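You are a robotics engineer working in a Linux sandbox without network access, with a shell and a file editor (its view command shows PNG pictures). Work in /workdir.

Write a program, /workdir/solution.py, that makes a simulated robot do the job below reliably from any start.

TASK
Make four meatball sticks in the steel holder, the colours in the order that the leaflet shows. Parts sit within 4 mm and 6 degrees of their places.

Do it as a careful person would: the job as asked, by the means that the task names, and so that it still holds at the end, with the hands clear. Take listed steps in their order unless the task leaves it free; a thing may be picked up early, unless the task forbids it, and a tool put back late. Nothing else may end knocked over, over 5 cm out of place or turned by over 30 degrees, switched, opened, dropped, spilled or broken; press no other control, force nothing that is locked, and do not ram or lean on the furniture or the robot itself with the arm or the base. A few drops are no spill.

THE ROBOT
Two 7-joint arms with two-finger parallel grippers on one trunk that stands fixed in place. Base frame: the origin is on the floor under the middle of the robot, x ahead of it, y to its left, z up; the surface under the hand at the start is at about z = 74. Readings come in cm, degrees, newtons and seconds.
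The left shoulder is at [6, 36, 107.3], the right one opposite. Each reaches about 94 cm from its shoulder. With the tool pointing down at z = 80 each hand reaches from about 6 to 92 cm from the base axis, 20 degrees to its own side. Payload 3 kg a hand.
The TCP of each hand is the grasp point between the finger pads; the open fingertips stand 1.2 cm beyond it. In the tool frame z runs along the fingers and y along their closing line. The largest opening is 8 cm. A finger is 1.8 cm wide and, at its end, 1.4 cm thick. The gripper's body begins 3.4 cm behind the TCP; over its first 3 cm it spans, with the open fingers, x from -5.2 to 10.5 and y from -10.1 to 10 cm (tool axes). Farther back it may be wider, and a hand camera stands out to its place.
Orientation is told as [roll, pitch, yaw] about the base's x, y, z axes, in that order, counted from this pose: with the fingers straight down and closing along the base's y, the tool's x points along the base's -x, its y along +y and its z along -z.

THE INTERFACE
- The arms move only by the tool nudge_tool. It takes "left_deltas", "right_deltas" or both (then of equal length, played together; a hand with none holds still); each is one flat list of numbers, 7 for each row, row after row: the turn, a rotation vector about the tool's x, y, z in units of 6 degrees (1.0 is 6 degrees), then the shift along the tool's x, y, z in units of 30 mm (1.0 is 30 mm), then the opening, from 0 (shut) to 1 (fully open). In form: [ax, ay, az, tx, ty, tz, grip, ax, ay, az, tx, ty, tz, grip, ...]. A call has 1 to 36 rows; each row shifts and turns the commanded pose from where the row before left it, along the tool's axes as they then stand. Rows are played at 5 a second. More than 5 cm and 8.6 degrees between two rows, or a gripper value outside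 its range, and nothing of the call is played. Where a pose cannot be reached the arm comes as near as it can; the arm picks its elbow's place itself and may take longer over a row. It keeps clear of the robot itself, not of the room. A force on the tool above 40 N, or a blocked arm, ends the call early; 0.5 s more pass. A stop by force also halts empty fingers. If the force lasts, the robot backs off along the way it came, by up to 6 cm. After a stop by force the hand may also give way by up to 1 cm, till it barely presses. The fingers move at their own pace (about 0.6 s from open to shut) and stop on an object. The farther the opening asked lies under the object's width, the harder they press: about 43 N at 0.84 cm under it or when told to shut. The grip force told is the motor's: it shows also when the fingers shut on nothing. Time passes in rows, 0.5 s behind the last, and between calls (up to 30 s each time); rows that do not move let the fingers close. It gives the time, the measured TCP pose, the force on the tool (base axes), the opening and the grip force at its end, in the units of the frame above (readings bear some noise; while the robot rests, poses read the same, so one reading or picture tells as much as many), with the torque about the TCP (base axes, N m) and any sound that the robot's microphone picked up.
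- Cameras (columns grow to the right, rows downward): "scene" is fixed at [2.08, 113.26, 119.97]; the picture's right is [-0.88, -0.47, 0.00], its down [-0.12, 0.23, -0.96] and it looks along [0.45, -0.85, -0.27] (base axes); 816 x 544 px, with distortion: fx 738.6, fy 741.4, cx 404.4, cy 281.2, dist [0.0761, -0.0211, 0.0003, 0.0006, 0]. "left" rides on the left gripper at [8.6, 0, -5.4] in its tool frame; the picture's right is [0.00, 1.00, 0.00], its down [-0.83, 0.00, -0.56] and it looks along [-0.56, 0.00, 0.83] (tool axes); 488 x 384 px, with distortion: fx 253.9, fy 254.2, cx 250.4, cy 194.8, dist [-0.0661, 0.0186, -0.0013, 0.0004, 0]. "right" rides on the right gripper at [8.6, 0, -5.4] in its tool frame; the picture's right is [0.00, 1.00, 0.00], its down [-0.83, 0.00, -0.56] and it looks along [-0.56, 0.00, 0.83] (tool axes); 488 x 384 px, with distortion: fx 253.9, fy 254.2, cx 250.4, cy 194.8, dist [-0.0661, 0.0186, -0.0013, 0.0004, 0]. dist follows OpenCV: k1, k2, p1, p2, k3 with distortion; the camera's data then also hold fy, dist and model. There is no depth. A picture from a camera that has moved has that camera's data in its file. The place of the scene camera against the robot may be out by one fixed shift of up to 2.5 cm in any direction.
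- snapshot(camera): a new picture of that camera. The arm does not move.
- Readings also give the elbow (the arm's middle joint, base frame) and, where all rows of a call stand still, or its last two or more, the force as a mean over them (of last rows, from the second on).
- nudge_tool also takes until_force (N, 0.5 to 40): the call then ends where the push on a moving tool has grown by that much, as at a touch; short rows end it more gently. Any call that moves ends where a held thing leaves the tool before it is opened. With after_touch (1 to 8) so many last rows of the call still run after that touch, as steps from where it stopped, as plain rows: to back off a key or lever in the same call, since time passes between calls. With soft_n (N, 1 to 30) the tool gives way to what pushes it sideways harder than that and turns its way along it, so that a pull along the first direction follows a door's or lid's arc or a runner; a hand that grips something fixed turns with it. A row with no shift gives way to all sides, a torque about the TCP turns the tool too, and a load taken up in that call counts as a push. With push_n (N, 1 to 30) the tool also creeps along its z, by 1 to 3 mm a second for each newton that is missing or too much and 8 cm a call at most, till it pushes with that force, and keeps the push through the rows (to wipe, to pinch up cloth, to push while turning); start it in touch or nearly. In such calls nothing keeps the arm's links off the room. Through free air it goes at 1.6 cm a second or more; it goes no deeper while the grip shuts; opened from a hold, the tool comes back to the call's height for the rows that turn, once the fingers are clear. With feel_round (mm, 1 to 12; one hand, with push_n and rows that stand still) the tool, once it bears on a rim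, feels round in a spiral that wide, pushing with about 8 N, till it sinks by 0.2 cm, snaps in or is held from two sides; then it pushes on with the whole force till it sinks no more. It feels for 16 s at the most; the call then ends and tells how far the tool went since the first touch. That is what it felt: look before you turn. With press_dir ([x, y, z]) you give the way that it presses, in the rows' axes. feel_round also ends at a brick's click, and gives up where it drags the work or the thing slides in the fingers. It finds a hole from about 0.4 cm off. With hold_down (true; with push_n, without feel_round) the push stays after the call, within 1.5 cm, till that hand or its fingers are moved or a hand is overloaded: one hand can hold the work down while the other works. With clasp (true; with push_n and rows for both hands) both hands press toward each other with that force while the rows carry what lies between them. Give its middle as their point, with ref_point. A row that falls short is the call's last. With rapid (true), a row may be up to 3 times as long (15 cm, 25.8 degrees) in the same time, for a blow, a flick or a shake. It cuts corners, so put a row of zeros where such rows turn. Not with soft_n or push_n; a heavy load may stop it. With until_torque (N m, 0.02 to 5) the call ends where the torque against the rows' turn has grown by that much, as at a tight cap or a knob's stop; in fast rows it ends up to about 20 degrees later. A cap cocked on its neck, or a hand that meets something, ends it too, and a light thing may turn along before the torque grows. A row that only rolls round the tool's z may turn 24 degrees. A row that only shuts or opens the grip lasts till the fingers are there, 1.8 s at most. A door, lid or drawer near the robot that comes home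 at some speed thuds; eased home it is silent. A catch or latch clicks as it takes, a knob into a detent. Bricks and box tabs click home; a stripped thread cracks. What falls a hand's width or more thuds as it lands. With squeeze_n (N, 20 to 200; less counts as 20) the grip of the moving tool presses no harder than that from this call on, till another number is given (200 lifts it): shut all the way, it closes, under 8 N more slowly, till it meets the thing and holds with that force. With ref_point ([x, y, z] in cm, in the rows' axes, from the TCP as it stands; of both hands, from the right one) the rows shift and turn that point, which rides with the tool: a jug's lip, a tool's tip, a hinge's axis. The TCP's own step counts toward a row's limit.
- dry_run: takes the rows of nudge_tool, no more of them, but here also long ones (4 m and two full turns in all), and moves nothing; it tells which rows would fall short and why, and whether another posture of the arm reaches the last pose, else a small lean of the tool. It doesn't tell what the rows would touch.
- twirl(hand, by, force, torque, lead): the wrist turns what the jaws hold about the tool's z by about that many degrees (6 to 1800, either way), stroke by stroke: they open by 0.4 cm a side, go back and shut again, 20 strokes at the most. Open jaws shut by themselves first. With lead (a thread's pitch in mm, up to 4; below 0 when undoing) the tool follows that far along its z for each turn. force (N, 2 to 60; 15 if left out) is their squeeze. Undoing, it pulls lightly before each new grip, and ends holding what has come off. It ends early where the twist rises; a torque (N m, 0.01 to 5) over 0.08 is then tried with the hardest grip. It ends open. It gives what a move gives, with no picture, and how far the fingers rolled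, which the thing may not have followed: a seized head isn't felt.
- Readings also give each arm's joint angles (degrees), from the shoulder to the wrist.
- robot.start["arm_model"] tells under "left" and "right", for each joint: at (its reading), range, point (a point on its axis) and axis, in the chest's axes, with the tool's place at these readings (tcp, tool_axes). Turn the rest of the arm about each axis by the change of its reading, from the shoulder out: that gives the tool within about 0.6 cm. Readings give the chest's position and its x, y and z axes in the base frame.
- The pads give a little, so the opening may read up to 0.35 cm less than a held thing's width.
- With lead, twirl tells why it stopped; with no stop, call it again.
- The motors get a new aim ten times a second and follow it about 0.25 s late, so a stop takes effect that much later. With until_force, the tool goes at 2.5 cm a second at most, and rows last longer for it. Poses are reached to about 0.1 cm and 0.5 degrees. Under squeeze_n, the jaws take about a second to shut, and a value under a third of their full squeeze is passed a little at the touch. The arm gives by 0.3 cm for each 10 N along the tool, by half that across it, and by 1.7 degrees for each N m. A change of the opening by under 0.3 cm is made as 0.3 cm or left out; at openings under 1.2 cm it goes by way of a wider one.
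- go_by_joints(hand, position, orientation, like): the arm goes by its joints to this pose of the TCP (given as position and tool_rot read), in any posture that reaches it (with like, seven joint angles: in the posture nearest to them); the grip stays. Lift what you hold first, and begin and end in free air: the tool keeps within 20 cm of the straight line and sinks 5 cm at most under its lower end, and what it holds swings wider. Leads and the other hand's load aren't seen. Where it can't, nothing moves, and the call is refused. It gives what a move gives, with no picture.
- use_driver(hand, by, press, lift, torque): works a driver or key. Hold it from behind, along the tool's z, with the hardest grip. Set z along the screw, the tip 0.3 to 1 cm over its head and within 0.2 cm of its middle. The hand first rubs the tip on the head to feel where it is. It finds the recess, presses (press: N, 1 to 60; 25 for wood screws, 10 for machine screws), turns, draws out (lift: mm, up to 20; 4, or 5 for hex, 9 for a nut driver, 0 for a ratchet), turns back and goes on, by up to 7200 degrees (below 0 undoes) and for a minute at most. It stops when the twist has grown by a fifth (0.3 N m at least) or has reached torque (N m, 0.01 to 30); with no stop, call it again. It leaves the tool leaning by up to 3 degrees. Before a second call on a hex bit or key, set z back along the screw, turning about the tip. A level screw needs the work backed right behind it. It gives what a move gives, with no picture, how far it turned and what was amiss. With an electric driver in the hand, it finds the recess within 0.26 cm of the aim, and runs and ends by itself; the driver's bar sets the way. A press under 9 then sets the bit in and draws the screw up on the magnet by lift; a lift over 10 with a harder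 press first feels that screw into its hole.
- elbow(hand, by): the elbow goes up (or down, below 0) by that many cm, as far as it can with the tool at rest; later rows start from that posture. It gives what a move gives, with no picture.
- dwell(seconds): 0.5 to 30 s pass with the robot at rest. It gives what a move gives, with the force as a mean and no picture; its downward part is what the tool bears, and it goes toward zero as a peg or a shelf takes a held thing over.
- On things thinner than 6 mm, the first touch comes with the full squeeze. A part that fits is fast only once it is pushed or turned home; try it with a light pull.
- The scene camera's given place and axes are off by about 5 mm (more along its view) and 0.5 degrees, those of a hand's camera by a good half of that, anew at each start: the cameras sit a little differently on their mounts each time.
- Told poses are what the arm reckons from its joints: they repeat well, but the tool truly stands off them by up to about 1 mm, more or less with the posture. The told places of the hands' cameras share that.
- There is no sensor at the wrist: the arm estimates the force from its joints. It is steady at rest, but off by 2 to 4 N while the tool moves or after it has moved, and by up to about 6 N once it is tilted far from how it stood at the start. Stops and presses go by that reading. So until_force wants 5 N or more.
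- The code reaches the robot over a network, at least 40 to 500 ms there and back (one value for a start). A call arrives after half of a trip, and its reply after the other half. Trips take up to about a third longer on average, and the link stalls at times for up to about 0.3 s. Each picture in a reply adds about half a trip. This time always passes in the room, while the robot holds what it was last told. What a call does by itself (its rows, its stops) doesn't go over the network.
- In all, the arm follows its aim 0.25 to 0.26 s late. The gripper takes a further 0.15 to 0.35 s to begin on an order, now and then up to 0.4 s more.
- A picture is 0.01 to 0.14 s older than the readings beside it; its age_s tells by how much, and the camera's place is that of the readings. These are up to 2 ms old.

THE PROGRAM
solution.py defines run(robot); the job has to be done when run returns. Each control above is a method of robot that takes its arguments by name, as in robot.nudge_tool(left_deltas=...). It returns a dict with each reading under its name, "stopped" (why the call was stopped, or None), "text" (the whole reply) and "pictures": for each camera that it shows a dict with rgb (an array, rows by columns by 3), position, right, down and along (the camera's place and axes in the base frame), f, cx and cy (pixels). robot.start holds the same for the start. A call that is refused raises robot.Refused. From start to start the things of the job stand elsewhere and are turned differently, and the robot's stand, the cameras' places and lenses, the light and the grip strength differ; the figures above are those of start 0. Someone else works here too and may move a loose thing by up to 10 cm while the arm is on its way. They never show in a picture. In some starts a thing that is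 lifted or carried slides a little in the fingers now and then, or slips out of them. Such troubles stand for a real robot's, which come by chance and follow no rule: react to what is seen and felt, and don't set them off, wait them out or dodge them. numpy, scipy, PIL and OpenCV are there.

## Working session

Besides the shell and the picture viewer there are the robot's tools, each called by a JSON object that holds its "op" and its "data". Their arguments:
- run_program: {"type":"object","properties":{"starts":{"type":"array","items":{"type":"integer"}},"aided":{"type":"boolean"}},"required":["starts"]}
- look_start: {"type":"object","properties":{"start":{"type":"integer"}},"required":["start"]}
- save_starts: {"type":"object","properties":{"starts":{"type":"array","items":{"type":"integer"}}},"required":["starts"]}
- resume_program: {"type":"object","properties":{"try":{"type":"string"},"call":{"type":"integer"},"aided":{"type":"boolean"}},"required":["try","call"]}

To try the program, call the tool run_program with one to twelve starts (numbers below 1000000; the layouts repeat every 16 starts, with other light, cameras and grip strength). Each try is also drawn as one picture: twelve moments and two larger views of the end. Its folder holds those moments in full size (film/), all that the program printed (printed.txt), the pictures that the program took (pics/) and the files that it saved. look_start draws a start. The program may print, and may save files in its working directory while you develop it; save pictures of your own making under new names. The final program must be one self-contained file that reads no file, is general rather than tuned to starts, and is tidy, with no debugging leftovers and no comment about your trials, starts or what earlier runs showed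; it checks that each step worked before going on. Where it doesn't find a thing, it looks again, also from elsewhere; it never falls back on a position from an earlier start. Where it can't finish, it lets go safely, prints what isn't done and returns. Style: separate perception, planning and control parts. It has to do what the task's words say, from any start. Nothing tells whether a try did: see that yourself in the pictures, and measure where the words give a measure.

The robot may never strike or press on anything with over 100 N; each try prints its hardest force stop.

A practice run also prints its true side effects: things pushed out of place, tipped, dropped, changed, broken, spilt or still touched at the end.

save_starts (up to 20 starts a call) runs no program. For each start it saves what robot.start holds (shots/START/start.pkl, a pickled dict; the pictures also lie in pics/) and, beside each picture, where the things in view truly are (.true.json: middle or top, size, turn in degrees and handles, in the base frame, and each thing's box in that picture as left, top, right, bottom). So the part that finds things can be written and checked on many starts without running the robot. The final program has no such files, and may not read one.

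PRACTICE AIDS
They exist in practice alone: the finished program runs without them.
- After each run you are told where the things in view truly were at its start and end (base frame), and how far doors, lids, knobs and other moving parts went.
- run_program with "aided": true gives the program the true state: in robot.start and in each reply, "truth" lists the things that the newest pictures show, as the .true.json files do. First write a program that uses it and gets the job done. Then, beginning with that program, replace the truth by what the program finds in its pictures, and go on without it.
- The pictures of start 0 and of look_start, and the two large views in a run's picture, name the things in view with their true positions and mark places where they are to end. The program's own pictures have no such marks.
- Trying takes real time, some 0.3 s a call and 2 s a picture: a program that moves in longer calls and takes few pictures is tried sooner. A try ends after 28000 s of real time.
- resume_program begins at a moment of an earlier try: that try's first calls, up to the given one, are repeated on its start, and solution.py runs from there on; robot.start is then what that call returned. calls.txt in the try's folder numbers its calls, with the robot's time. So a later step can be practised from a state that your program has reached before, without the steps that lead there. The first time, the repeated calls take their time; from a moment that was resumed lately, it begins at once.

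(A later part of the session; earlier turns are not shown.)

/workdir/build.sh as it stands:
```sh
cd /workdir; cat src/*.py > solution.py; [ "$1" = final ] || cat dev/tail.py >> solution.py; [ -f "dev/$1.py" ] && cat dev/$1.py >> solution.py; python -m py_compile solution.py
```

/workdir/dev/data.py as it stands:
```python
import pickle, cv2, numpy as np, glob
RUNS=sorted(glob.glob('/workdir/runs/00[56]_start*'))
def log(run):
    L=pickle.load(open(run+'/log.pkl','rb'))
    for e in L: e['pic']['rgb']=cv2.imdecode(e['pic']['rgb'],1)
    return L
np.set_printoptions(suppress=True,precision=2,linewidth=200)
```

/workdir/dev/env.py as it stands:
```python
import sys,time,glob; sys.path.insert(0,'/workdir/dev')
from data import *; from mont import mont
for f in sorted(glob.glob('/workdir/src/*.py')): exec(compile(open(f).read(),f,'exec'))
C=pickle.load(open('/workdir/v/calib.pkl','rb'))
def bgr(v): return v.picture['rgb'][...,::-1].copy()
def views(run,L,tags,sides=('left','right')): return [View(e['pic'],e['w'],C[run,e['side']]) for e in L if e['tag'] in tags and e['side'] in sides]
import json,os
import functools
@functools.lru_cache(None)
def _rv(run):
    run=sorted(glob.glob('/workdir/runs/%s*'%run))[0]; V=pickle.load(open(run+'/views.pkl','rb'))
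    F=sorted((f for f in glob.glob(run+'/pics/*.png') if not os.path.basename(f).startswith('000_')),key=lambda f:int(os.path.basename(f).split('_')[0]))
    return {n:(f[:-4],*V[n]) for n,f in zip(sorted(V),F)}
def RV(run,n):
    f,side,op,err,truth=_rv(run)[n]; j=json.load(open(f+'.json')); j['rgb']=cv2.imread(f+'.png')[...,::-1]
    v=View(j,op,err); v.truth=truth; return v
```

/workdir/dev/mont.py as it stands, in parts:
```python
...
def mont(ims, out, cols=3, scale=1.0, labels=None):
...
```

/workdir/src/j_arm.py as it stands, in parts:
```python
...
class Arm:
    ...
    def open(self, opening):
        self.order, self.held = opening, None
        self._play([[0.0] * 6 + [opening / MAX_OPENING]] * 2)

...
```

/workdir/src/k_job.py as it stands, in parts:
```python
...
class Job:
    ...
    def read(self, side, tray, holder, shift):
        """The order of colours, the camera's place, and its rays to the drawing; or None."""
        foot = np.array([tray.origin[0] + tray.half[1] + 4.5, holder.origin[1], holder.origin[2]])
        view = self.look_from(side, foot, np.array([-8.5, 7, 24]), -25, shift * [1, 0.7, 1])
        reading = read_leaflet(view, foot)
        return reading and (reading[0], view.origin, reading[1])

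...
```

{"op": "run_program", "data": {"starts": [7,13], "aided": true}}

```text
start 7: the program ran to its end; ended at 506 s after 390 calls; force stops 0; side effects: none; picture: runs/013_start7/film.png
truly, at the start (base frame, cm): bamboo stick middle [72.0, 4.3, 81.9], turned -90.0 degrees; bamboo stick middle [72.0, -1.7, 81.9], turned -90.0 degrees; bamboo stick middle [71.4, -7.7, 81.9], turned -90.0 degrees; bamboo stick middle [71.4, -14.2, 81.9], turned -90.0 degrees; pierced black meatball middle [55.1, -32.8, 76.1], turned -76.0 degrees; pierced fish ball middle [74.2, -20.5, 76.1], turned 93.0 degrees; pierced prawn ball middle [54.5, 8.8, 76.1], turned 146.0 degrees; pierced black meatball middle [42.4, 19.3, 75.2], turned -16.0 degrees; pierced fish ball middle [68.9, 9.1, 76.1], turned -113.0 degrees; pierced prawn ball middle [64.7, 19.8, 76.1], turned 151.0 degrees; pierced black meatball middle [55.3, -27.5, 76.1], turned -23.0 degrees; pierced prawn ball middle [61.3, -27.9, 76.1], turned -109.0 degrees; pierced prawn ball middle [38.5, 8.8, 75.2], turned -119.0 degrees; pierced black meatball middle [73.4, -32.2, 76.1], turned 156.0 degrees; pierced fish ball middle [75.4, 14.7, 76.1], turned 113.0 degrees; pierced fish ball middle [62.3, -41.6, 75.2], turned 112.0 degrees
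truly, at the end (base frame, cm): bamboo stick middle [60.7, 4.8, 83.3], turned -92.0 degrees; bamboo stick middle [60.7, -1.7, 83.3], turned -86.0 degrees; bamboo stick middle [60.7, -8.2, 83.3], turned -119.0 degrees; bamboo stick middle [60.7, -14.7, 83.3], turned -92.0 degrees; pierced black meatball middle [60.7, -14.7, 80.5], turned -106.0 degrees; pierced fish ball middle [60.8, -8.2, 85.4], turned 93.0 degrees; pierced prawn ball middle [60.7, -8.2, 80.5], turned 146.0 degrees; pierced black meatball middle [60.7, 4.8, 80.5], turned -17.0 degrees; pierced fish ball middle [60.7, -1.8, 80.5], turned -86.0 degrees; pierced prawn ball middle [60.6, 4.8, 85.4], turned 153.0 degrees; pierced black meatball middle [60.8, -1.7, 85.4], turned -33.0 degrees; pierced prawn ball middle [60.6, -14.7, 83.0], turned -78.0 degrees; pierced prawn ball middle [60.6, -1.7, 83.0], turned -118.0 degrees; pierced black meatball middle [60.7, -8.2, 83.0], turned 157.0 degrees; pierced fish ball middle [60.7, 4.8, 83.0], turned 113.0 degrees; pierced fish ball middle [60.7, -14.7, 85.4], turned 36.0 degrees
Done: four meatball sticks stand in the holder.

start 13: the program ran to its end; ended at 467 s after 383 calls; force stops 0; side effects: none; picture: runs/013_start13/film.png
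truly, at the start (base frame, cm): bamboo stick middle [71.9, -5.7, 81.9], turned -90.0 degrees; bamboo stick middle [71.9, -11.7, 81.9], turned -90.0 degrees; bamboo stick middle [71.5, -17.7, 81.9], turned -90.0 degrees; bamboo stick middle [71.4, -24.3, 81.9], turned -90.0 degrees; pierced black meatball middle [53.1, -39.7, 76.1], turned -29.0 degrees; pierced fish ball middle [74.5, -38.6, 76.1], turned 20.0 degrees; pierced prawn ball middle [64.2, 5.0, 76.1], turned -90.0 degrees; pierced black meatball middle [45.6, 12.2, 75.2], turned -14.0 degrees; pierced fish ball middle [68.2, -11.7, 76.1], turned 117.0 degrees; pierced prawn ball middle [64.2, 12.5, 76.1], turned -90.0 degrees; pierced black meatball middle [56.7, -35.0, 76.1], turned -90.0 degrees; pierced prawn ball middle [65.3, -43.8, 76.1], turned 72.0 degrees; pierced prawn ball middle [48.5, -2.1, 75.2], turned 93.0 degrees; pierced black meatball middle [70.7, -30.3, 76.1], turned 94.0 degrees; pierced fish ball middle [72.5, 4.0, 76.1], turned -106.0 degrees; pierced fish ball middle [63.0, -50.0, 75.2], turned -167.0 degrees
truly, at the end (base frame, cm): bamboo stick middle [60.7, -5.2, 83.3], turned -63.0 degrees; bamboo stick middle [60.7, -11.7, 83.3], turned -84.0 degrees; bamboo stick middle [60.7, -18.2, 83.3], turned -89.0 degrees; bamboo stick middle [60.8, -24.7, 83.3], turned -67.0 degrees; pierced black meatball middle [60.7, -24.7, 80.5], turned 63.0 degrees; pierced fish ball middle [60.7, -18.1, 85.4], turned 22.0 degrees; pierced prawn ball middle [60.7, -11.7, 83.0], turned -120.0 degrees; pierced black meatball middle [60.6, -5.2, 80.5], turned -16.0 degrees; pierced fish ball middle [60.7, -11.7, 80.5], turned -66.0 degrees; pierced prawn ball middle [60.8, -5.2, 85.4],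 turned -25.0 degrees; pierced black meatball middle [60.6, -18.2, 83.0], turned -118.0 degrees; pierced prawn ball middle [60.8, -24.7, 83.0], turned 159.0 degrees; pierced prawn ball middle [60.7, -18.2, 80.5], turned 90.0 degrees; pierced black meatball middle [60.6, -11.7, 85.4], turned 78.0 degrees; pierced fish ball middle [60.6, -5.2, 83.0], turned -105.0 degrees; pierced fish ball middle [60.8, -24.6, 85.4], turned -75.0 degrees
a prawn ball is not where it was
Done: four meatball sticks stand in the holder.
```

```bash
cd /workdir && for r in 013_start7 013_start13; do grep -E "JAM|hole_axis \(V[0-9]+, \[[^]]* 9[0-9]\.[0-9]* *\]| (1[0-9]|2[0-9]) F .* w 2|!!|^real" runs/$r/out.txt | awk '!/ w 4\.[0-9]/' | cut -c1-150; done
```

```text
JAM tilt 7.628437876630366
      = hole_axis (V152, [ 60.21 -11.28  94.66]) -> [-0.06 -0.    1.  ]
      #154 r 16 F [60.57, -14.57, 87.28] [0.1, -7.5, 0.1] w 2.52 [-1.2, -0.1, 0.0] 
JAM tilt 7.147617540833149
      = hole_axis (V171, [ 60.27 -11.31  94.71]) -> [-0.04  0.01  1.  ]
      #173 r 16 F [60.7, -8.17, 87.39] [0.1, -7.0, 0.0] w 2.58 [-1.8, -0.3, 0.8] 
JAM tilt 12.057338252572983
      = hole_axis (V192, [59.7  -5.01 94.59]) -> [-0.15 -0.02  0.99]
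      #194 l 16 F [60.62, -1.68, 87.25] [0.1, -12.2, 0.1] w 2.6 [1.0, 0.2, 0.6] 
JAM tilt 6.712050424527924
      = hole_axis (V211, [60.22  1.63 94.64]) -> [-0.01  0.01  1.  ]
      #213 l 16 F [60.64, 4.86, 87.33] [0.2, -6.9, 0.0] w 2.5 [0.6, -2.0, 0.5] 
JAM tilt 8.741530799341053
      = hole_axis (V230, [59.99  1.66 94.66]) -> [-0.08 -0.06  1.  ]
      #232 l 16 F [60.71, 4.85, 87.32] [0.3, -9.0, -0.2] w 2.44 [0.6, 0.0, 0.4] 
JAM tilt 6.467078036459997
      = hole_axis (V249, [60.16 -4.96 94.62]) -> [-0.06 -0.03  1.  ]
      #251 l 16 F [60.56, -1.67, 87.4] [0.1, -6.5, 0.3] w 2.5 [0.8, -1.5, 1.5] 
JAM tilt 6.154465459444444
      = hole_axis (V270, [60.37 -4.75 94.68]) -> [-0.03 -0.03  1.  ]
      #272 r 16 F [60.53, -8.13, 87.22] [-0.1, -6.1, 0.2] w 2.46 [-1.2, -0.9, 1.2] 
JAM tilt 10.324715873629206
      = hole_axis (V289, [ 59.97 -11.34  94.67]) -> [-0.09  0.01  1.  ]
      #291 r 16 F [60.54, -14.63, 87.36] [-0.1, -10.6, 0.3] w 2.56 [-0.5, 0.1, 0.9] 
JAM tilt 6.314776303415723
      = hole_axis (V308, [ 60.33 -11.38  94.67]) -> [-0.04 -0.    1.  ]
      #310 r 16 F [60.7, -14.64, 87.26] [0.1, -6.5, -0.2] w 2.58 [-1.2, 0.7, 0.5] 
JAM tilt 10.42504307387626
      = hole_axis (V327, [59.91 -4.84 94.67]) -> [-0.12 -0.    0.99]
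      #329 r 16 F [60.65, -8.04, 87.27] [-0.2, -10.2, 0.0] w 2.64 [-1.5, -1.0, 2.4] 
JAM tilt 12.986524888471902
      = hole_axis (V346, [59.96  1.7  94.46]) -> [-0.09 -0.03  1.  ]
      #348 r 16 F [60.57, -1.69, 90.5] [0.4, -12.7, -0.2] w 2.46 [-1.5, -0.6, 0.6] stopped in row 11 (right hand): the force on the tool changed by as
JAM tilt 8.81334728957895
      = hole_axis (V367, [60.09  1.51 94.58]) -> [-0.07  0.    1.  ]
      #369 l 16 F [60.5, 4.84, 87.29] [0.1, -8.8, 0.0] w 2.52 [-0.1, -1.2, 1.1] 
!! Done: four meatball sticks stand in the holder.
real 483.33908772468567 cpu 17.816930753
JAM tilt 7.628437876630366
      = hole_axis (V149, [ 60.1  -21.42  94.89]) -> [-0.01  0.03  1.  ]
      #151 r 16 F [60.61, -24.67, 87.3] [-0.2, -7.6, -0.2] w 2.48 [-0.6, 2.5, -1.3] 
JAM tilt 7.147617540833149
      = hole_axis (V168, [ 60.19 -21.34  94.78]) -> [-0.11 -0.01  0.99]
      #170 r 16 F [60.57, -18.25, 87.3] [0.3, -6.9, -0.1] w 2.62 [-0.1, -0.4, 0.0] 
JAM tilt 12.057338252572983
      = hole_axis (V187, [59.83 -8.39 94.63]) -> [-0.15  0.    0.99]
      #189 r 16 F [60.59, -11.66, 87.35] [-0.3, -12.0, 0.1] w 2.46 [0.3, 0.1, -0.2] 
JAM tilt 6.712050424527924
      = hole_axis (V206, [60.23 -8.36 94.72]) -> [-0.03  0.02  1.  ]
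      #208 r 16 F [60.56, -5.14, 87.3] [0.0, -6.8, 0.1] w 2.56 [1.2, 2.3, -0.8] 
!! a prawn ball is not where it was
JAM tilt 8.741530799341053
      = hole_axis (V229, [ 60.03 -21.41  94.82]) -> [-0.05 -0.01  1.  ]
      #231 r 16 F [60.63, -24.67, 87.24] [0.1, -8.7, 0.0] w 2.46 [-0.1, 1.5, 0.9] 
JAM tilt 6.467078036459997
      = hole_axis (V248, [ 60.14 -14.92  94.58]) -> [-0.03 -0.02  1.  ]
      #250 r 16 F [60.64, -18.19, 87.34] [0.1, -6.4, 0.1] w 2.52 [0.2, -1.4, -0.9] 
JAM tilt 6.154465459444444
      = hole_axis (V267, [ 60.32 -14.81  94.83]) -> [-0.04 -0.    1.  ]
      #269 r 16 F [60.55, -11.69, 87.39] [-0.2, -6.2, -0.1] w 2.52 [-0.3, 0.5, -1.4] 
JAM tilt 10.324715873629206
      = hole_axis (V286, [59.15 -8.3  94.56]) -> [-0.08  0.01  1.  ]
      #288 r 16 F [60.51, -5.12, 87.11] [0.2, -20.6, -0.2] w 2.48 [0.4, 0.3, -0.4] 
JAM tilt 6.314776303415723
      = hole_axis (V305, [ 60.28 -21.34  94.87]) -> [-0.07 -0.    1.  ]
      #307 r 16 F [60.6, -24.6, 87.32] [-0.2, -6.7, -0.2] w 2.54 [0.0, 0.7, -0.3] 
JAM tilt 10.42504307387626
      = hole_axis (V324, [ 59.95 -14.98  94.67]) -> [-0.09  0.03  1.  ]
      #326 r 16 F [60.55, -18.12, 87.3] [0.1, -10.5, 0.0] w 2.44 [-0.1, 0.5, 1.1] 
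JAM tilt 12.986524888471902
      = hole_axis (V343, [59.74 -8.4  94.65]) -> [-0.17  0.    0.99]
      #345 r 16 F [60.56, -11.69, 87.2] [-0.1, -12.7, 0.2] w 2.56 [0.1, 0.6, 0.2] 
JAM tilt 8.81334728957895
      = hole_axis (V362, [59.92 -8.29 94.6 ]) -> [-0.05 -0.01  1.  ]
      #364 r 16 F [60.7, -5.18, 87.29] [0.1, -8.8, 0.4] w 2.5 [-0.9, 1.5, -1.4] 
!! Done: four meatball sticks stand in the holder.
real 474.5214157104492 cpu 19.597891756
```

```bash
cd /workdir && sh build.sh dropc
```

```text
(no output)
```

{"op": "run_program", "data": {"starts": [11,12], "aided": true}}

```text
start 11: the program ran to its end; ended at 3934 s after 3651 calls; force stops 3, the hardest at 47 N; side effects: none; picture: runs/014_start11/film.png
truly, at the start (base frame, cm): bamboo stick middle [77.0, -5.7, 81.9], turned -90.0 degrees; bamboo stick middle [77.0, -11.7, 81.9], turned -90.0 degrees; bamboo stick middle [76.4, -17.7, 81.9], turned -90.0 degrees; bamboo stick middle [76.4, -24.2, 81.9], turned -90.0 degrees; pierced black meatball middle [58.1, -37.2, 76.2], turned 140.0 degrees; pierced fish ball middle [80.3, -23.9, 76.1], turned 171.0 degrees; pierced prawn ball middle [48.8, -3.6, 75.2], turned 166.0 degrees; pierced black meatball middle [59.3, 11.4, 76.1], turned -47.0 degrees; pierced fish ball middle [75.3, 22.5, 75.2], turned -134.0 degrees; pierced prawn ball middle [66.6, 11.8, 76.1], turned -149.0 degrees; pierced black meatball middle [62.7, -36.3, 76.1], turned 88.0 degrees; pierced prawn ball middle [72.2, -51.3, 75.2], turned 40.0 degrees; pierced prawn ball middle [68.3, 2.3, 76.1], turned -40.0 degrees; pierced black meatball middle [74.8, -35.7, 76.1], turned 89.0 degrees; pierced fish ball middle [71.8, -11.7, 76.1], turned -93.0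 degrees; pierced fish ball middle [78.6, -40.6, 76.1], turned 159.0 degrees
truly, at the end (base frame, cm): bamboo stick middle [66.8, -7.0, 83.3], turned -93.0 degrees; bamboo stick middle [66.4, -13.4, 83.3], turned -93.0 degrees; bamboo stick middle [65.7, -19.9, 83.3], turned -93.0 degrees; bamboo stick middle [65.3, -26.4, 83.3], turned -93.0 degrees; pierced black meatball middle [65.3, -26.4, 80.5], turned 88.0 degrees; pierced fish ball middle [80.3, -24.0, 76.1], turned 171.0 degrees; pierced prawn ball middle [74.5, -18.1, 76.1], turned 20.0 degrees; pierced black meatball middle [44.7, -14.0, 75.2], turned -113.0 degrees; pierced fish ball middle [75.3, 22.5, 75.2], turned -134.0 degrees; pierced prawn ball middle [65.7, -19.9, 83.0], turned -170.0 degrees; pierced black meatball middle [44.7, 14.0, 75.2], turned 59.0 degrees; pierced prawn ball middle [65.2, -26.5, 83.0], turned -47.0 degrees; pierced prawn ball middle [65.8, -20.0, 80.5], turned -93.0 degrees; pierced black meatball middle [50.8, 6.0, 75.2], turned 89.0 degrees; pierced fish ball middle [44.8, -0.1, 75.2], turned 77.0 degrees; pierced fish ball middle [78.6, -40.6, 76.1], turned 159.0 degrees
Not done: socket 1 lacks: stick, black meatball, fish ball, prawn ball; socket 2 lacks: stick, fish ball, prawn ball, black meatball; socket 3 lacks: stick, prawn ball, black meatball, fish ball; socket 4 lacks: stick, black meatball, prawn ball, fish ball

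start 12: the program ran to its end; ended at 1855 s after 1386 calls; force stops 0; side effects: none; picture: runs/014_start12/film.png
truly, at the start (base frame, cm): bamboo stick middle [72.0, -0.7, 81.9], turned -90.0 degrees; bamboo stick middle [72.0, -6.7, 81.9], turned -90.0 degrees; bamboo stick middle [71.4, -12.7, 81.9], turned -90.0 degrees; bamboo stick middle [71.4, -19.2, 81.9], turned -90.0 degrees; pierced black meatball middle [53.3, -37.4, 76.1], turned 35.0 degrees; pierced fish ball middle [64.1, -46.3, 75.2], turned 176.0 degrees; pierced prawn ball middle [46.0, 5.5, 75.2], turned 177.0 degrees; pierced black meatball middle [51.9, 28.2, 75.2], turned 160.0 degrees; pierced fish ball middle [81.6, 17.4, 75.2], turned -158.0 degrees; pierced prawn ball middle [63.7, 21.3, 76.1], turned 101.0 degrees; pierced black meatball middle [56.7, -30.0, 76.1], turned -90.0 degrees; pierced prawn ball middle [73.2, -26.7, 76.1], turned 21.0 degrees; pierced prawn ball middle [59.3, 12.4, 76.1], turned -73.0 degrees; pierced black meatball middle [66.9, -32.9, 76.1], turned -50.0 degrees; pierced fish ball middle [72.2, 9.5, 76.1], turned -59.0 degrees; pierced fish ball middle [82.2, -41.1, 75.2], turned -159.0 degrees
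truly, at the end (base frame, cm): bamboo stick middle [60.6, -0.2, 83.3], turned -90.0 degrees; bamboo stick middle [60.5, -6.8, 83.3], turned -47.0 degrees; bamboo stick middle [60.6, -13.2, 83.3], turned -91.0 degrees; bamboo stick middle [60.6, -19.7, 83.3], turned -91.0 degrees; pierced black meatball middle [60.6, -19.8, 80.5], turned 125.0 degrees; pierced fish ball middle [60.5, -13.2, 85.4], turned -95.0 degrees; pierced prawn ball middle [60.5, -6.7, 83.0], turned 161.0 degrees; pierced black meatball middle [60.9, 2.1, 78.3], turned 164.0 degrees; pierced fish ball middle [60.6, -0.2, 83.0], turned -144.0 degrees; pierced prawn ball middle [60.6, -19.7, 83.0], turned 72.0 degrees; pierced black meatball middle [60.6, -0.2, 80.5], turned -106.0 degrees; pierced prawn ball middle [60.7, -0.2, 85.4], turned 98.0 degrees; pierced prawn ball middle [60.7, -13.3, 80.5], turned -72.0 degrees; pierced black meatball middle [60.5, -13.2, 83.0], turned -50.0 degrees; pierced fish ball middle [60.5, -6.8, 80.5], turned -51.0 degrees; pierced fish ball middle [60.6, -19.7, 85.4], turned 53.0 degrees
Not done: socket 2 lacks: black meatball
```

```bash
cd /workdir && grep -nE "DROP|!!|push_free|plan_push  -> Plan|stopped|DRY" runs/014_start11/out.txt | cut -c1-260 | head -50
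```

```text
60:      #65 r 16 F [65.76, -5.28, 88.81] [0.1, -11.9, 0.1] w 0.36 [0.9, -0.9, 0.8] stopped in row 16 (right hand): the force on the tool changed by as much as was asked; the commanded pose now 
91:      #88 r 16 F [65.69, -11.81, 88.86] [0.1, -2.7, -0.2] w 0.36 [0.4, 0.0, 0.6] stopped in row 15 (right hand): the force on the tool changed by as much as was asked; the commanded pose now 
120:      #109 r 16 F [65.71, -18.36, 88.79] [0.3, 1.9, 0.2] w 0.36 [1.0, 0.5, -0.3] stopped in row 16 (right hand): the force on the tool changed by as much as was asked; the commanded pose now 
149:      #130 r 16 F [65.69, -24.87, 88.9] [0.1, 2.2, -0.1] w 0.36 [0.3, 0.4, 1.8] stopped in row 15 (right hand): the force on the tool changed by as much as was asked; the commanded pose now 
204:DROP [-1.6  -1.02 21.3 ] [('prawn', array([-1.57, -0.95,  3.5 ]), 0), ('fish', array([6.13, 3.35, 2.1 ]), 0)]
205:!! drop
217:!! a prawn ball is not on its stick
275:!! a fish ball is not where it was
315:!! a fish ball did not go onto its stick
361:!! a fish ball did not go onto its stick
407:!! a fish ball did not go onto its stick
453:!! a fish ball did not go onto its stick
499:!! a fish ball did not go onto its stick
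545:!! a fish ball did not go onto its stick
591:!! a fish ball did not go onto its stick
615:DROP [-1.95 12.5  21.3 ] []
616:!! drop
628:!! a black meatball is not on its stick
717:!! a black meatball did not go onto its stick
763:!! a black meatball did not go onto its stick
809:!! a black meatball did not go onto its stick
815:      #623 l 6 F [44.67, -14.0, 76.18] [0.0, 0.0, 0.0] w 2.45 [-2.4, -0.9, -1.2] stopped in row 6 (left hand): the force on the tool changed by as much as was asked; the commanded pose now li
855:!! a black meatball did not go onto its stick
901:!! a black meatball did not go onto its stick
907:      #689 l 6 F [44.8, -14.02, 75.83] [0.0, 0.1, 0.1] w 2.48 [-1.3, -2.3, 1.5] stopped in row 6 (left hand): the force on the tool changed by as much as was asked; the commanded pose now li
948:!! a black meatball did not go onto its stick
994:!! a black meatball did not go onto its stick
1040:!! a black meatball did not go onto its stick
1086:!! a black meatball did not go onto its stick
1132:!! a black meatball did not go onto its stick
1179:!! a black meatball did not go onto its stick
1225:!! a black meatball did not go onto its stick
1271:!! a black meatball did not go onto its stick
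1316:DROP [ 1.16 -6.65 21.3 ] [('prawn', array([-1.37, -2.75,  3.5 ]), 0)]
1317:!! drop
1329:!! a prawn ball is not on its stick
1375:      #1050 r 17 F [65.63, -25.09, 89.06] [-0.3, 0.1, -0.4] w 2.59 [-0.6, -3.3, -0.4] stopped in row 15 (right hand): the force on the tool changed by as much as was asked; the commanded pose now 
1389:!! a prawn ball is not on its stick
1449:!! a prawn ball did not go onto its stick
1495:!! a prawn ball did not go onto its stick
1541:!! a prawn ball did not go onto its stick
1575:!! a stick does not stand in its socket
1610:!! a stick does not stand in its socket
1626:!! a stick does not stand in its socket
1660:!! no stick is known that a hand can take
1694:!! no stick is known that a hand can take
1728:!! no stick is known that a hand can take
1762:!! no stick is known that a hand can take
1803:!! a fallen stick is not where it was
1828:      #1469 DRY left hand would fall short: row 3 (row 3: joint 1 at its end (1 is at the shoulder); short by 1.9 cm and 2.0 degrees; another posture of the arm reaches the last pose)
```

```bash
cd /workdir && grep -nE "DROP|!!|push_free|plan_push  -> Plan|stopped|DRY" runs/014_start12/out.txt | cut -c1-230 | head -60
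```

```text
59:      #63 l 16 F [60.7, -0.33, 88.74] [0.2, -2.4, 0.2] w 0.35 [-0.4, -1.6, 2.2] stopped in row 16 (left hand): the force on the tool changed by as much as was asked; the commanded pose now l
88:      #84 l 16 F [60.65, -6.79, 88.73] [0.1, -9.9, -0.1] w 0.35 [-1.6, -1.4, 1.5] stopped in row 16 (left hand): the force on the tool changed by as much as was asked; the commanded pose now l
118:      #107 r 16 F [60.68, -13.31, 88.83] [-0.2, 1.9, -0.2] w 0.35 [1.0, 1.4, 0.9] stopped in row 16 (right hand): the force on the tool changed by as much as was asked; the commanded pose now 
147:      #128 r 16 F [60.72, -19.8, 88.79] [-0.2, 2.3, 0.0] w 0.35 [1.1, 0.9, 0.5] stopped in row 15 (right hand): the force on the tool changed by as much as was asked; the commanded pose now 
202:DROP [-1.51 -6.11 21.3 ] [('prawn', array([-1.42, -6.17,  3.52]), 0)]
203:!! drop
215:!! a prawn ball is not on its stick
304:DROP [ 0.17 12.85 21.3 ] [('black', array([ 0.28, 12.13,  4.32]), 42)]
305:!! drop
317:!! a black meatball is not on its stick
384:DROP [ -1.12 -12.4   21.3 ] [('prawn', array([-1.42, -6.17,  3.52]), 0), ('prawn', array([ -1.12, -12.37,   3.52]), 0)]
385:!! drop
397:!! a prawn ball is not on its stick
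506:DROP [ 0.82  6.04 21.3 ] [('black', array([ 0.28, 12.13,  4.32]), 42), ('prawn', array([0.78, 6.23, 3.52]), 0)]
507:!! drop
519:!! a prawn ball is not on its stick
522:    = plan_push  -> Plan(104 prawn@[ 59.17 -16.12  77.48] left pick [  55.59  -16.12   77.93    0.     60.   -180.  ] place [  60. -180.])
543:    = plan_push  -> Plan(104 prawn@[ 59.17 -16.12  77.48] left pick [  55.59  -16.12   77.93    0.     60.   -180.  ] place [  60. -180.])
544:    = plan_push  -> Plan(115 prawn@[61.24 -3.92 77.48] left pick [  57.66   -3.92   77.96    0.     60.   -180.  ] place [  60. -180.])
550:  > push_free (prawn@[ 59.1  -16.15  77.48][0.03 0.05 1.  ]) t=609
551:    = plan_push  -> Plan(95 prawn@[ 59.1  -16.15  77.48][0.03 0.05 1.  ] left pick [  55.52  -16.15   77.93    0.     60.   -180.  ] place [  60. -180.])
560:    = plan_push  -> Plan(115 prawn@[61.24 -3.92 77.48] left pick [  57.66   -3.92   77.96    0.     60.   -180.  ] place [  60. -180.])
664:    = plan_push  -> Plan(116 prawn@[61.25 -3.89 77.48] left pick [  57.67   -3.89   77.96    0.     60.   -180.  ] place [  60. -180.])
670:  > push_free (prawn@[61.3  -3.79 77.48][0.04 0.03 1.  ]) t=776
671:    = plan_push  -> Plan(113 prawn@[61.3  -3.79 77.48][0.04 0.03 1.  ] left pick [  57.72   -3.79   77.96    0.     60.   -180.  ] place [  60. -180.])
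682:      #544 DRY left hand would fall short: row 6, 7, 8, 9, 10 (row 6: the arm is stretched; short by 0.2 cm and 4.0 degrees; another posture of the arm reaches the last pose)
695:DROP [ 2.86 13.37 21.  ] [('black', array([ 0.28, 12.13,  4.32]), 42), ('prawn', array([ 5.88, 19.43,  2.22]), 48)]
696:!! drop
708:!! a prawn ball is not on its stick
783:!! a black meatball is not where it was
940:DROP [-1.97 -5.71 21.3 ] [('fish', array([-2.32, -5.77,  3.52]), 0)]
941:!! drop
953:!! a fish ball is not on its stick
1007:    = plan_push  -> Plan(77 fish @[ 58.11 -15.88  77.48] left pick [  57.33  -12.43   77.96    0.     60.   -180.  ] place [  60. -180.])
1014:  > push_free (fish @[ 58.23 -15.78  77.48]) t=1237
1015:    = plan_push  -> Plan(81 fish @[ 58.23 -15.78  77.48] left pick [  57.45  -12.33   77.96    0.     60.   -180.  ] place [  60. -180.])
1036:      #887 DRY left hand would fall short: row 2, 3, 4, 5, 6, 7, 8, 9 (row 2: the arm would meet the other arm; short by 1.8 cm and 13.0 degrees; another posture of the arm reaches the last pose)
1037:      #888 DRY left hand would fall short: row 3, 4, 5, 6, 7, 8, 9, 10, 11 (row 3: the arm would meet the other arm; short by 1.4 cm and 10.0 degrees; another posture of the arm reaches the last pose)
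1039:!! the left arm cannot change its posture
1494:!! Not done: socket 2 lacks: black meatball
```

```bash
cd /workdir && sed -n 160,174p runs/014_start11/out.txt | cut -c1-200; sed -n 217,292p runs/014_start11/out.txt | cut -c1-250
```

```text
  = plan_ball  -> Plan(10 black@[ 57.85 -37.41  76.1 ] right pick [ 57.85 -37.41  76.65   0.     0.    60.  ] place [0. 0.])
  > examine (Plan(10 black@[ 57.85 -37.41  76.1 ] right pick [ 57.85 -37.41  76.65   0.     0.    60.  ] place [0. 0.])) t=168
      #139 r 8  [57.91, -37.4, 83.6] [-0.2, -0.2, 60.3] w 4.64 [-0.5, 0.0, 0.1] 
      look V140 [ 57.88 -37.52  83.64] [('black', [58.1, -37.2, 76.2], 4), ('black', [62.7, -36.3, 76.1], 0)]
    = hole_axis (V140, [ 58.09 -37.26  76.1 ]) -> [0.05 0.05 1.  ]
  > take_ball  t=172
      #141 r 1  [58.01, -37.21, 83.62] [0.1, 0.3, 59.5] w 4.64 [-0.4, -1.2, 0.4] 
    > grasp ([ 58.09 -37.26  76.65   0.     0.    60.  ], 2.80) t=174
        #142 r 16 F [58.27, -37.29, 76.64] [-0.2, 0.0, 59.9] w 4.64 [-0.5, 0.9, -0.4] 
        #143 r 1  [58.24, -37.32, 76.64] [-0.2, 0.0, 59.9] w 2.59 [-1.3, 0.7, -1.0] 
      #144 r 3  [58.18, -37.41, 83.62] [-0.1, 0.0, 59.9] w 2.59 [0.6, 0.5, -1.2] 
  > thread_ball (3, [ 65.66 -24.8   90.3    0.     0.     0.  ]) t=181
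    > measure_stick  t=181
        #146 r 8  [65.47, -28.08, 95.27] [0.1, -0.1, 0.0] w 2.59 [0.6, -0.1, -0.6] 
        look V147 [ 65.44 -28.14  95.3 ] [('stick', [65.7, -24.8, 83.3], 0), ('black', [65.5, -28.1, 94.8], 2)]
!! a prawn ball is not on its stick
> let_go () t=221
> add_ball (2) t=221
  = plan_ball  -> Plan(7 prawn@[68.25  2.13 76.1 ] right pick [68.25  2.13 76.65  0.    0.   45.  ] place [0. 0.])
  > search (<function Job.add_ball.<locals>.<lambda> at 0x7f9a6ab75f80>) t=221
      #179 r 8  [49.66, -43.92, 105.01] [0.2, 24.5, -0.3] w 7.99 [0.7, 1.2, 0.7] 
      look V180 [ 49.66 -44.01 105.02] []
      #182 r 6  [66.79, -46.95, 100.98] [0.0, 10.3, 0.1] w 7.99 [0.8, -0.1, -0.3] 
      look V183 [ 66.75 -47.04 100.92] []
      #185 r 3  [70.31, -54.01, 96.99] [-0.1, -10.2, 0.1] w 7.99 [-1.0, -0.7, 0.2] 
      look V186 [ 70.3  -54.05  97.02] [('prawn', [72.2, -51.3, 75.2], 0)]
      #188 r 12  [53.72, -23.97, 103.02] [-0.1, 19.9, 0.0] w 7.99 [-0.4, -0.8, -0.7] 
      look V189 [ 53.67 -24.04 103.05] []
      #191 r 9  [41.98, -45.07, 104.06] [0.3, 0.3, 0.2] w 7.99 [1.1, 0.5, -1.3] 
      #193 l 11  [49.72, 13.93, 104.99] [0.2, 24.8, 0.0] w 7.99 [-1.2, -0.3, -0.9] 
      look V194 [ 49.74  13.93 104.91] []
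      #196 l 6  [66.73, 16.99, 100.87] [-0.1, 10.2, 0.2] w 7.99 [-1.1, -0.1, -0.6] 
      look V197 [ 66.72  16.99 100.83] []
      #199 l 3  [70.29, 23.93, 96.89] [0.4, -10.0, 0.0] w 7.99 [-1.4, -0.3, -2.5] 
      look V200 [70.28 23.97 96.88] []
      #202 l 12  [53.65, -5.82, 103.23] [0.0, 19.8, -0.1] w 7.99 [1.2, -0.8, -1.3] 
      look V203 [ 53.64  -5.89 103.18] []
> add_ball (2) t=250
  = plan_ball  -> Plan(16 prawn@[68.33  2.27 76.1 ] right pick [68.33  2.27 76.65  0.    0.   45.  ] place [0. 0.])
  > examine (Plan(16 prawn@[68.33  2.27 76.1 ] right pick [68.33  2.27 76.65  0.    0.   45.  ] place [0. 0.])) t=250
      #205 l 18  [42.01, 44.98, 103.81] [-0.1, 0.3, 0.0] w 7.99 [-0.6, -2.4, -2.0] 
      #207 r 23  [68.46, 2.05, 83.37] [-0.3, 0.2, 44.8] w 4.57 [0.1, 0.9, -1.3] 
      look V208 [68.45  1.98 83.41] [('prawn', [68.3, 2.3, 76.1], 0)]
    = hole_axis (V208, [68.31  2.24 76.1 ]) -> [-0.02  0.07  1.  ]
  > take_ball  t=263
      #209 r 1  [68.36, 2.21, 83.57] [0.2, 0.1, 44.8] w 4.57 [0.5, 0.5, -0.8] 
    > grasp ([68.31  2.24 76.65  0.    0.   45.  ], 2.80) t=264
        #210 r 16 F [68.38, 2.25, 76.7] [0.1, -0.3, 45.3] w 4.57 [1.0, 0.5, 0.3] 
        #211 r 1  [68.38, 2.26, 76.72] [0.0, -0.4, 45.3] w 2.63 [1.0, 0.6, 0.5] 
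      #212 r 3  [68.32, 2.2, 83.69] [0.1, -0.3, 45.3] w 2.63 [-0.5, 0.5, 0.0] 
  > thread_ball (2, [ 65.67 -18.3   90.3    0.     0.     0.  ]) t=271
    > measure_stick  t=271
        #214 r 10  [65.58, -15.12, 95.41] [0.0, -0.1, 0.1] w 2.63 [0.9, 0.8, -0.2] 
        look V215 [ 65.56 -15.19  95.44] [('stick', [65.9, -11.6, 83.3], 2), ('stick', [65.9, -18.1, 83.3], 3), ('prawn', [64.1, -16.0, 77.5], 0), ('prawn', [65.6, -15.1, 94.8], 0)]
        #216 r 3  [65.54, -21.5, 95.34] [-0.1, -0.1, -0.2] w 2.63 [0.2, 0.0, -0.7] 
        look V217 [ 65.51 -21.58  95.39] [('stick', [65.9, -18.1, 83.3], 3), ('stick', [65.5, -24.8, 83.3], 1), ('black', [65.6, -24.8, 80.5], 0), ('prawn', [65.5, -21.5, 94.8], 0)]
    = measure_stick  -> (S[ 65.53 -18.41  76.33]>[ 66.18 -18.12  90.31], V217)
      = hole_axis (V217, [ 65.44 -21.58  94.77]) -> [0.11 0.02 0.99]
    = held_ball (V217, prawn@[0.07 0.   0.62][-0.01 -0.   -1.  ]) -> prawn@[0.07 0.   0.62][-0.01 -0.   -1.  ]
      #218 r 2  [66.27, -18.14, 93.55] [-0.2, 0.0, 0.2] w 2.63 [0.0, -1.0, -1.7] 
      #219 r 16 F [65.69, -18.34, 87.41] [-0.2, 0.1, -0.3] w 2.63 [-0.2, 0.4, 0.8] 
      #220 r 2  [65.68, -18.35, 87.4] [-0.2, 0.1, -0.3] w 4.03 [0.0, 0.5, 0.8] 
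      #221 r 3  [65.64, -18.37, 93.93] [-0.2, 0.1, -0.3] w 4.03 [1.1, 0.1, -1.5] 
  > stack_reaches (2, 0) t=284
      #223 r 3  [58.61, -18.32, 94.0] [0.2, -10.1, 0.0] w 4.03 [0.6, -0.2, -0.7] 
      look V224 [ 58.59 -18.38  94.04] []
    = ball_shown_at (V224, [ 65.58 -18.36  80.53]) -> True
  = stack_reaches  -> True
> add_ball (1) t=285
  = plan_ball  -> Plan(13 fish @[ 71.87 -11.72  76.1 ] right pick [ 71.96 -11.72  76.65   0.   -10.   180.  ] place [-10.   0.])
  > examine (Plan(13 fish @[ 71.87 -11.72  76.1 ] right pick [ 71.96 -11.72  76.65   0.   -10.   180.  ] place [-10.   0.])) t=285
      #226 r 28  [71.93, -11.71, 83.58] [-0.2, -10.2, -179.8] w 4.64 [0.6, 0.3, -1.3] 
      look V227 [ 71.89 -11.81  83.62] []
!! a fish ball is not where it was
> let_go () t=293
> add_ball (1) t=293
  = plan_ball  -> Plan(18 fish @[ 71.03 -16.89  76.1 ] right pick [ 71.22 -16.89  76.64   0.   -20.   180.  ] place [-20.   0.])
  > examine (Plan(18 fish @[ 71.03 -16.89  76.1 ] right pick [ 71.22 -16.89  76.64   0.   -20.   180.  ] place [-20.   0.])) t=293
      #229 r 2  [71.18, -16.97, 83.69] [0.0, -19.7, 179.9] w 4.64 [1.2, 1.2, -0.6] 
      look V230 [ 71.15 -17.06  83.72] [('fish', [71.0, -16.8, 76.1], 0)]
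    = hole_axis (V230, [ 70.99 -16.91  76.1 ]) -> [-0.03  0.03  1.  ]
  > take_ball  t=296
      #231 r 1  [71.16, -16.95, 83.65] [0.4, -20.2, 179.8] w 4.64 [1.3, 0.0, -0.7] 
    > grasp ([ 71.18 -16.91  76.64   0.   -20.   180.  ], 2.80) t=298
        #232 r 16 F [71.24, -16.84, 76.65] [-0.1, -20.1, -180.0] w 4.64 [0.0, 0.6, -0.3] 
        #233 r 1  [71.23, -16.84, 76.64] [-0.1, -20.1, -180.0] w 2.63 [0.1, 0.2, -0.5] 
      #234 r 3  [71.2, -16.89, 83.61] [-0.1, -20.2, -180.0] w 2.63 [0.4, 0.1, 0.0] 
  > thread_ball (1, [ 65.67 -11.8   90.3    0.   -20.     0.  ]) t=305
    > measure_stick  t=305
        #235 r 17  [42.02, -45.1, 109.89] [-0.2, -20.1, -180.0] w 2.63 [0.8, 0.0, -0.4] 
        #238 r 13  [64.05, -15.18, 94.9] [0.1, -19.7, -0.2] w 2.63 [0.0, -0.8, -0.6] 
```

```bash
cd /workdir && sed -n 292,300p runs/014_start11/out.txt | cut -c1-330; grep -n "stick', \[6[0-9.]*, -11\.\|stick', \[6[0-9.]*, -13\." runs/014_start11/out.txt | sed 's/^\([0-9]*\):.*\(look V[0-9]*\).*\(.stick., \[6[0-9.]*, -1[123]\.[^)]*)\).*/\1 \2 \3/' | awk '{k=$5 $6 $7 $8; if(k!=p)print; p=k}' | head -20; grep -n "passed its limit" runs/014_start11/out.txt | cut -c1-200
python - <<'E'
exec(open('dev/env.py').read())
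ns=[n for n in _rv('014_start11') if 230<=n<=262][:6]
mont([bgr(RV('014_start11',n)) for n in ns],'v/t.png',3,labels=ns)
E
```

```text
        #238 r 13  [64.05, -15.18, 94.9] [0.1, -19.7, -0.2] w 2.63 [0.0, -0.8, -0.6] 
        look V239 [ 64.04 -15.29  94.95] [('stick', [66.3, -13.2, 83.3], 3), ('prawn', [64.3, -17.8, 77.5], 0), ('fish', [64.2, -15.2, 94.4], 2)]
        #240 r 3  [63.89, -8.74, 95.09] [0.1, -20.1, -0.3] w 2.63 [-0.5, 0.3, 0.7] 
        look V241 [63.89 -8.8  95.12] [('stick', [66.7, -6.7, 83.3], 3), ('fish', [64.1, -8.7, 94.6], 2)]
    = measure_stick  -> (None, V241)
    > measure_stick  t=319
        #243 r 1  [63.95, -8.56, 95.07] [0.2, -20.1, -0.3] w 2.63 [-0.8, -0.3, 0.2] 
        look V244 [63.93 -8.66 95.1 ] [('stick', [66.7, -6.7, 83.3], 3), ('fish', [64.1, -8.6, 94.5], 2)]
        #245 r 3  [63.87, -15.16, 95.06] [0.0, -19.8, 0.2] w 2.63 [1.9, 0.4, 0.4] 
88 look V86 'stick', [65.6, -11.8, 87.3], 1)
97 look V93 'stick', [65.9, -11.6, 83.3], 2)
293 look V239 'stick', [66.3, -13.2, 83.3], 3)
2661 look V2350 'stick', [66.4, -13.4, 83.3], 2)
3875:FINAL [('stick', [66.8, -7.0, 83.3], 2), ('stick', [66.4, -13.4, 83.3], 2), ('stick', [65.7, -19.9, 83.3], 1), ('stick', [65.3, -26.4, 83.3], 1), ('black', [65.3, -26.4, 80.5], 0), ('fish', [80.3, -24.0, 76.1], 0), ('prawn', [74.5, -18.1, 76.1], 180), ('black', [44.7, -14.0, 75.2], 180), ('fish', [75.3, 22.5, 75.2], 0), ('prawn', [65.7, -19.9, 83.0], 0), ('black', [44.7, 14.0, 75.2], 0), ('prawn', [65.2, -26.5, 83.0], 180), ('prawn', [65.8, -20.0, 80.5], 0), ('black', [50.8, 6.0, 75.2], 0), ('fish', [44.8, -0.1, 75.2], 0), ('fish', [78.6, -40.6, 76.1], 0)]
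2620:      #2331 r 13  [66.91, -25.23, 86.89] [3.5, 48.2, -74.1] w 4.64 [0.7, -1.8, 2.5] stopped in row 13 (right hand): the force on the tool passed its limit at 44 N (the readings are from after th
2628:      #2333 r 1  [67.61, -24.83, 86.95] [4.8, 49.1, -74.2] w 4.61 [1.1, -3.3, 4.4] stopped in row 1 (right hand): the force on the tool passed its limit at 44 N (the readings are from after the
2636:      #2335 r 1  [67.82, -24.62, 87.18] [5.3, 48.6, -73.8] w 4.32 [2.4, -2.7, 8.4] stopped in row 1 (right hand): the force on the tool passed its limit at 47 N (the readings are from after the
```

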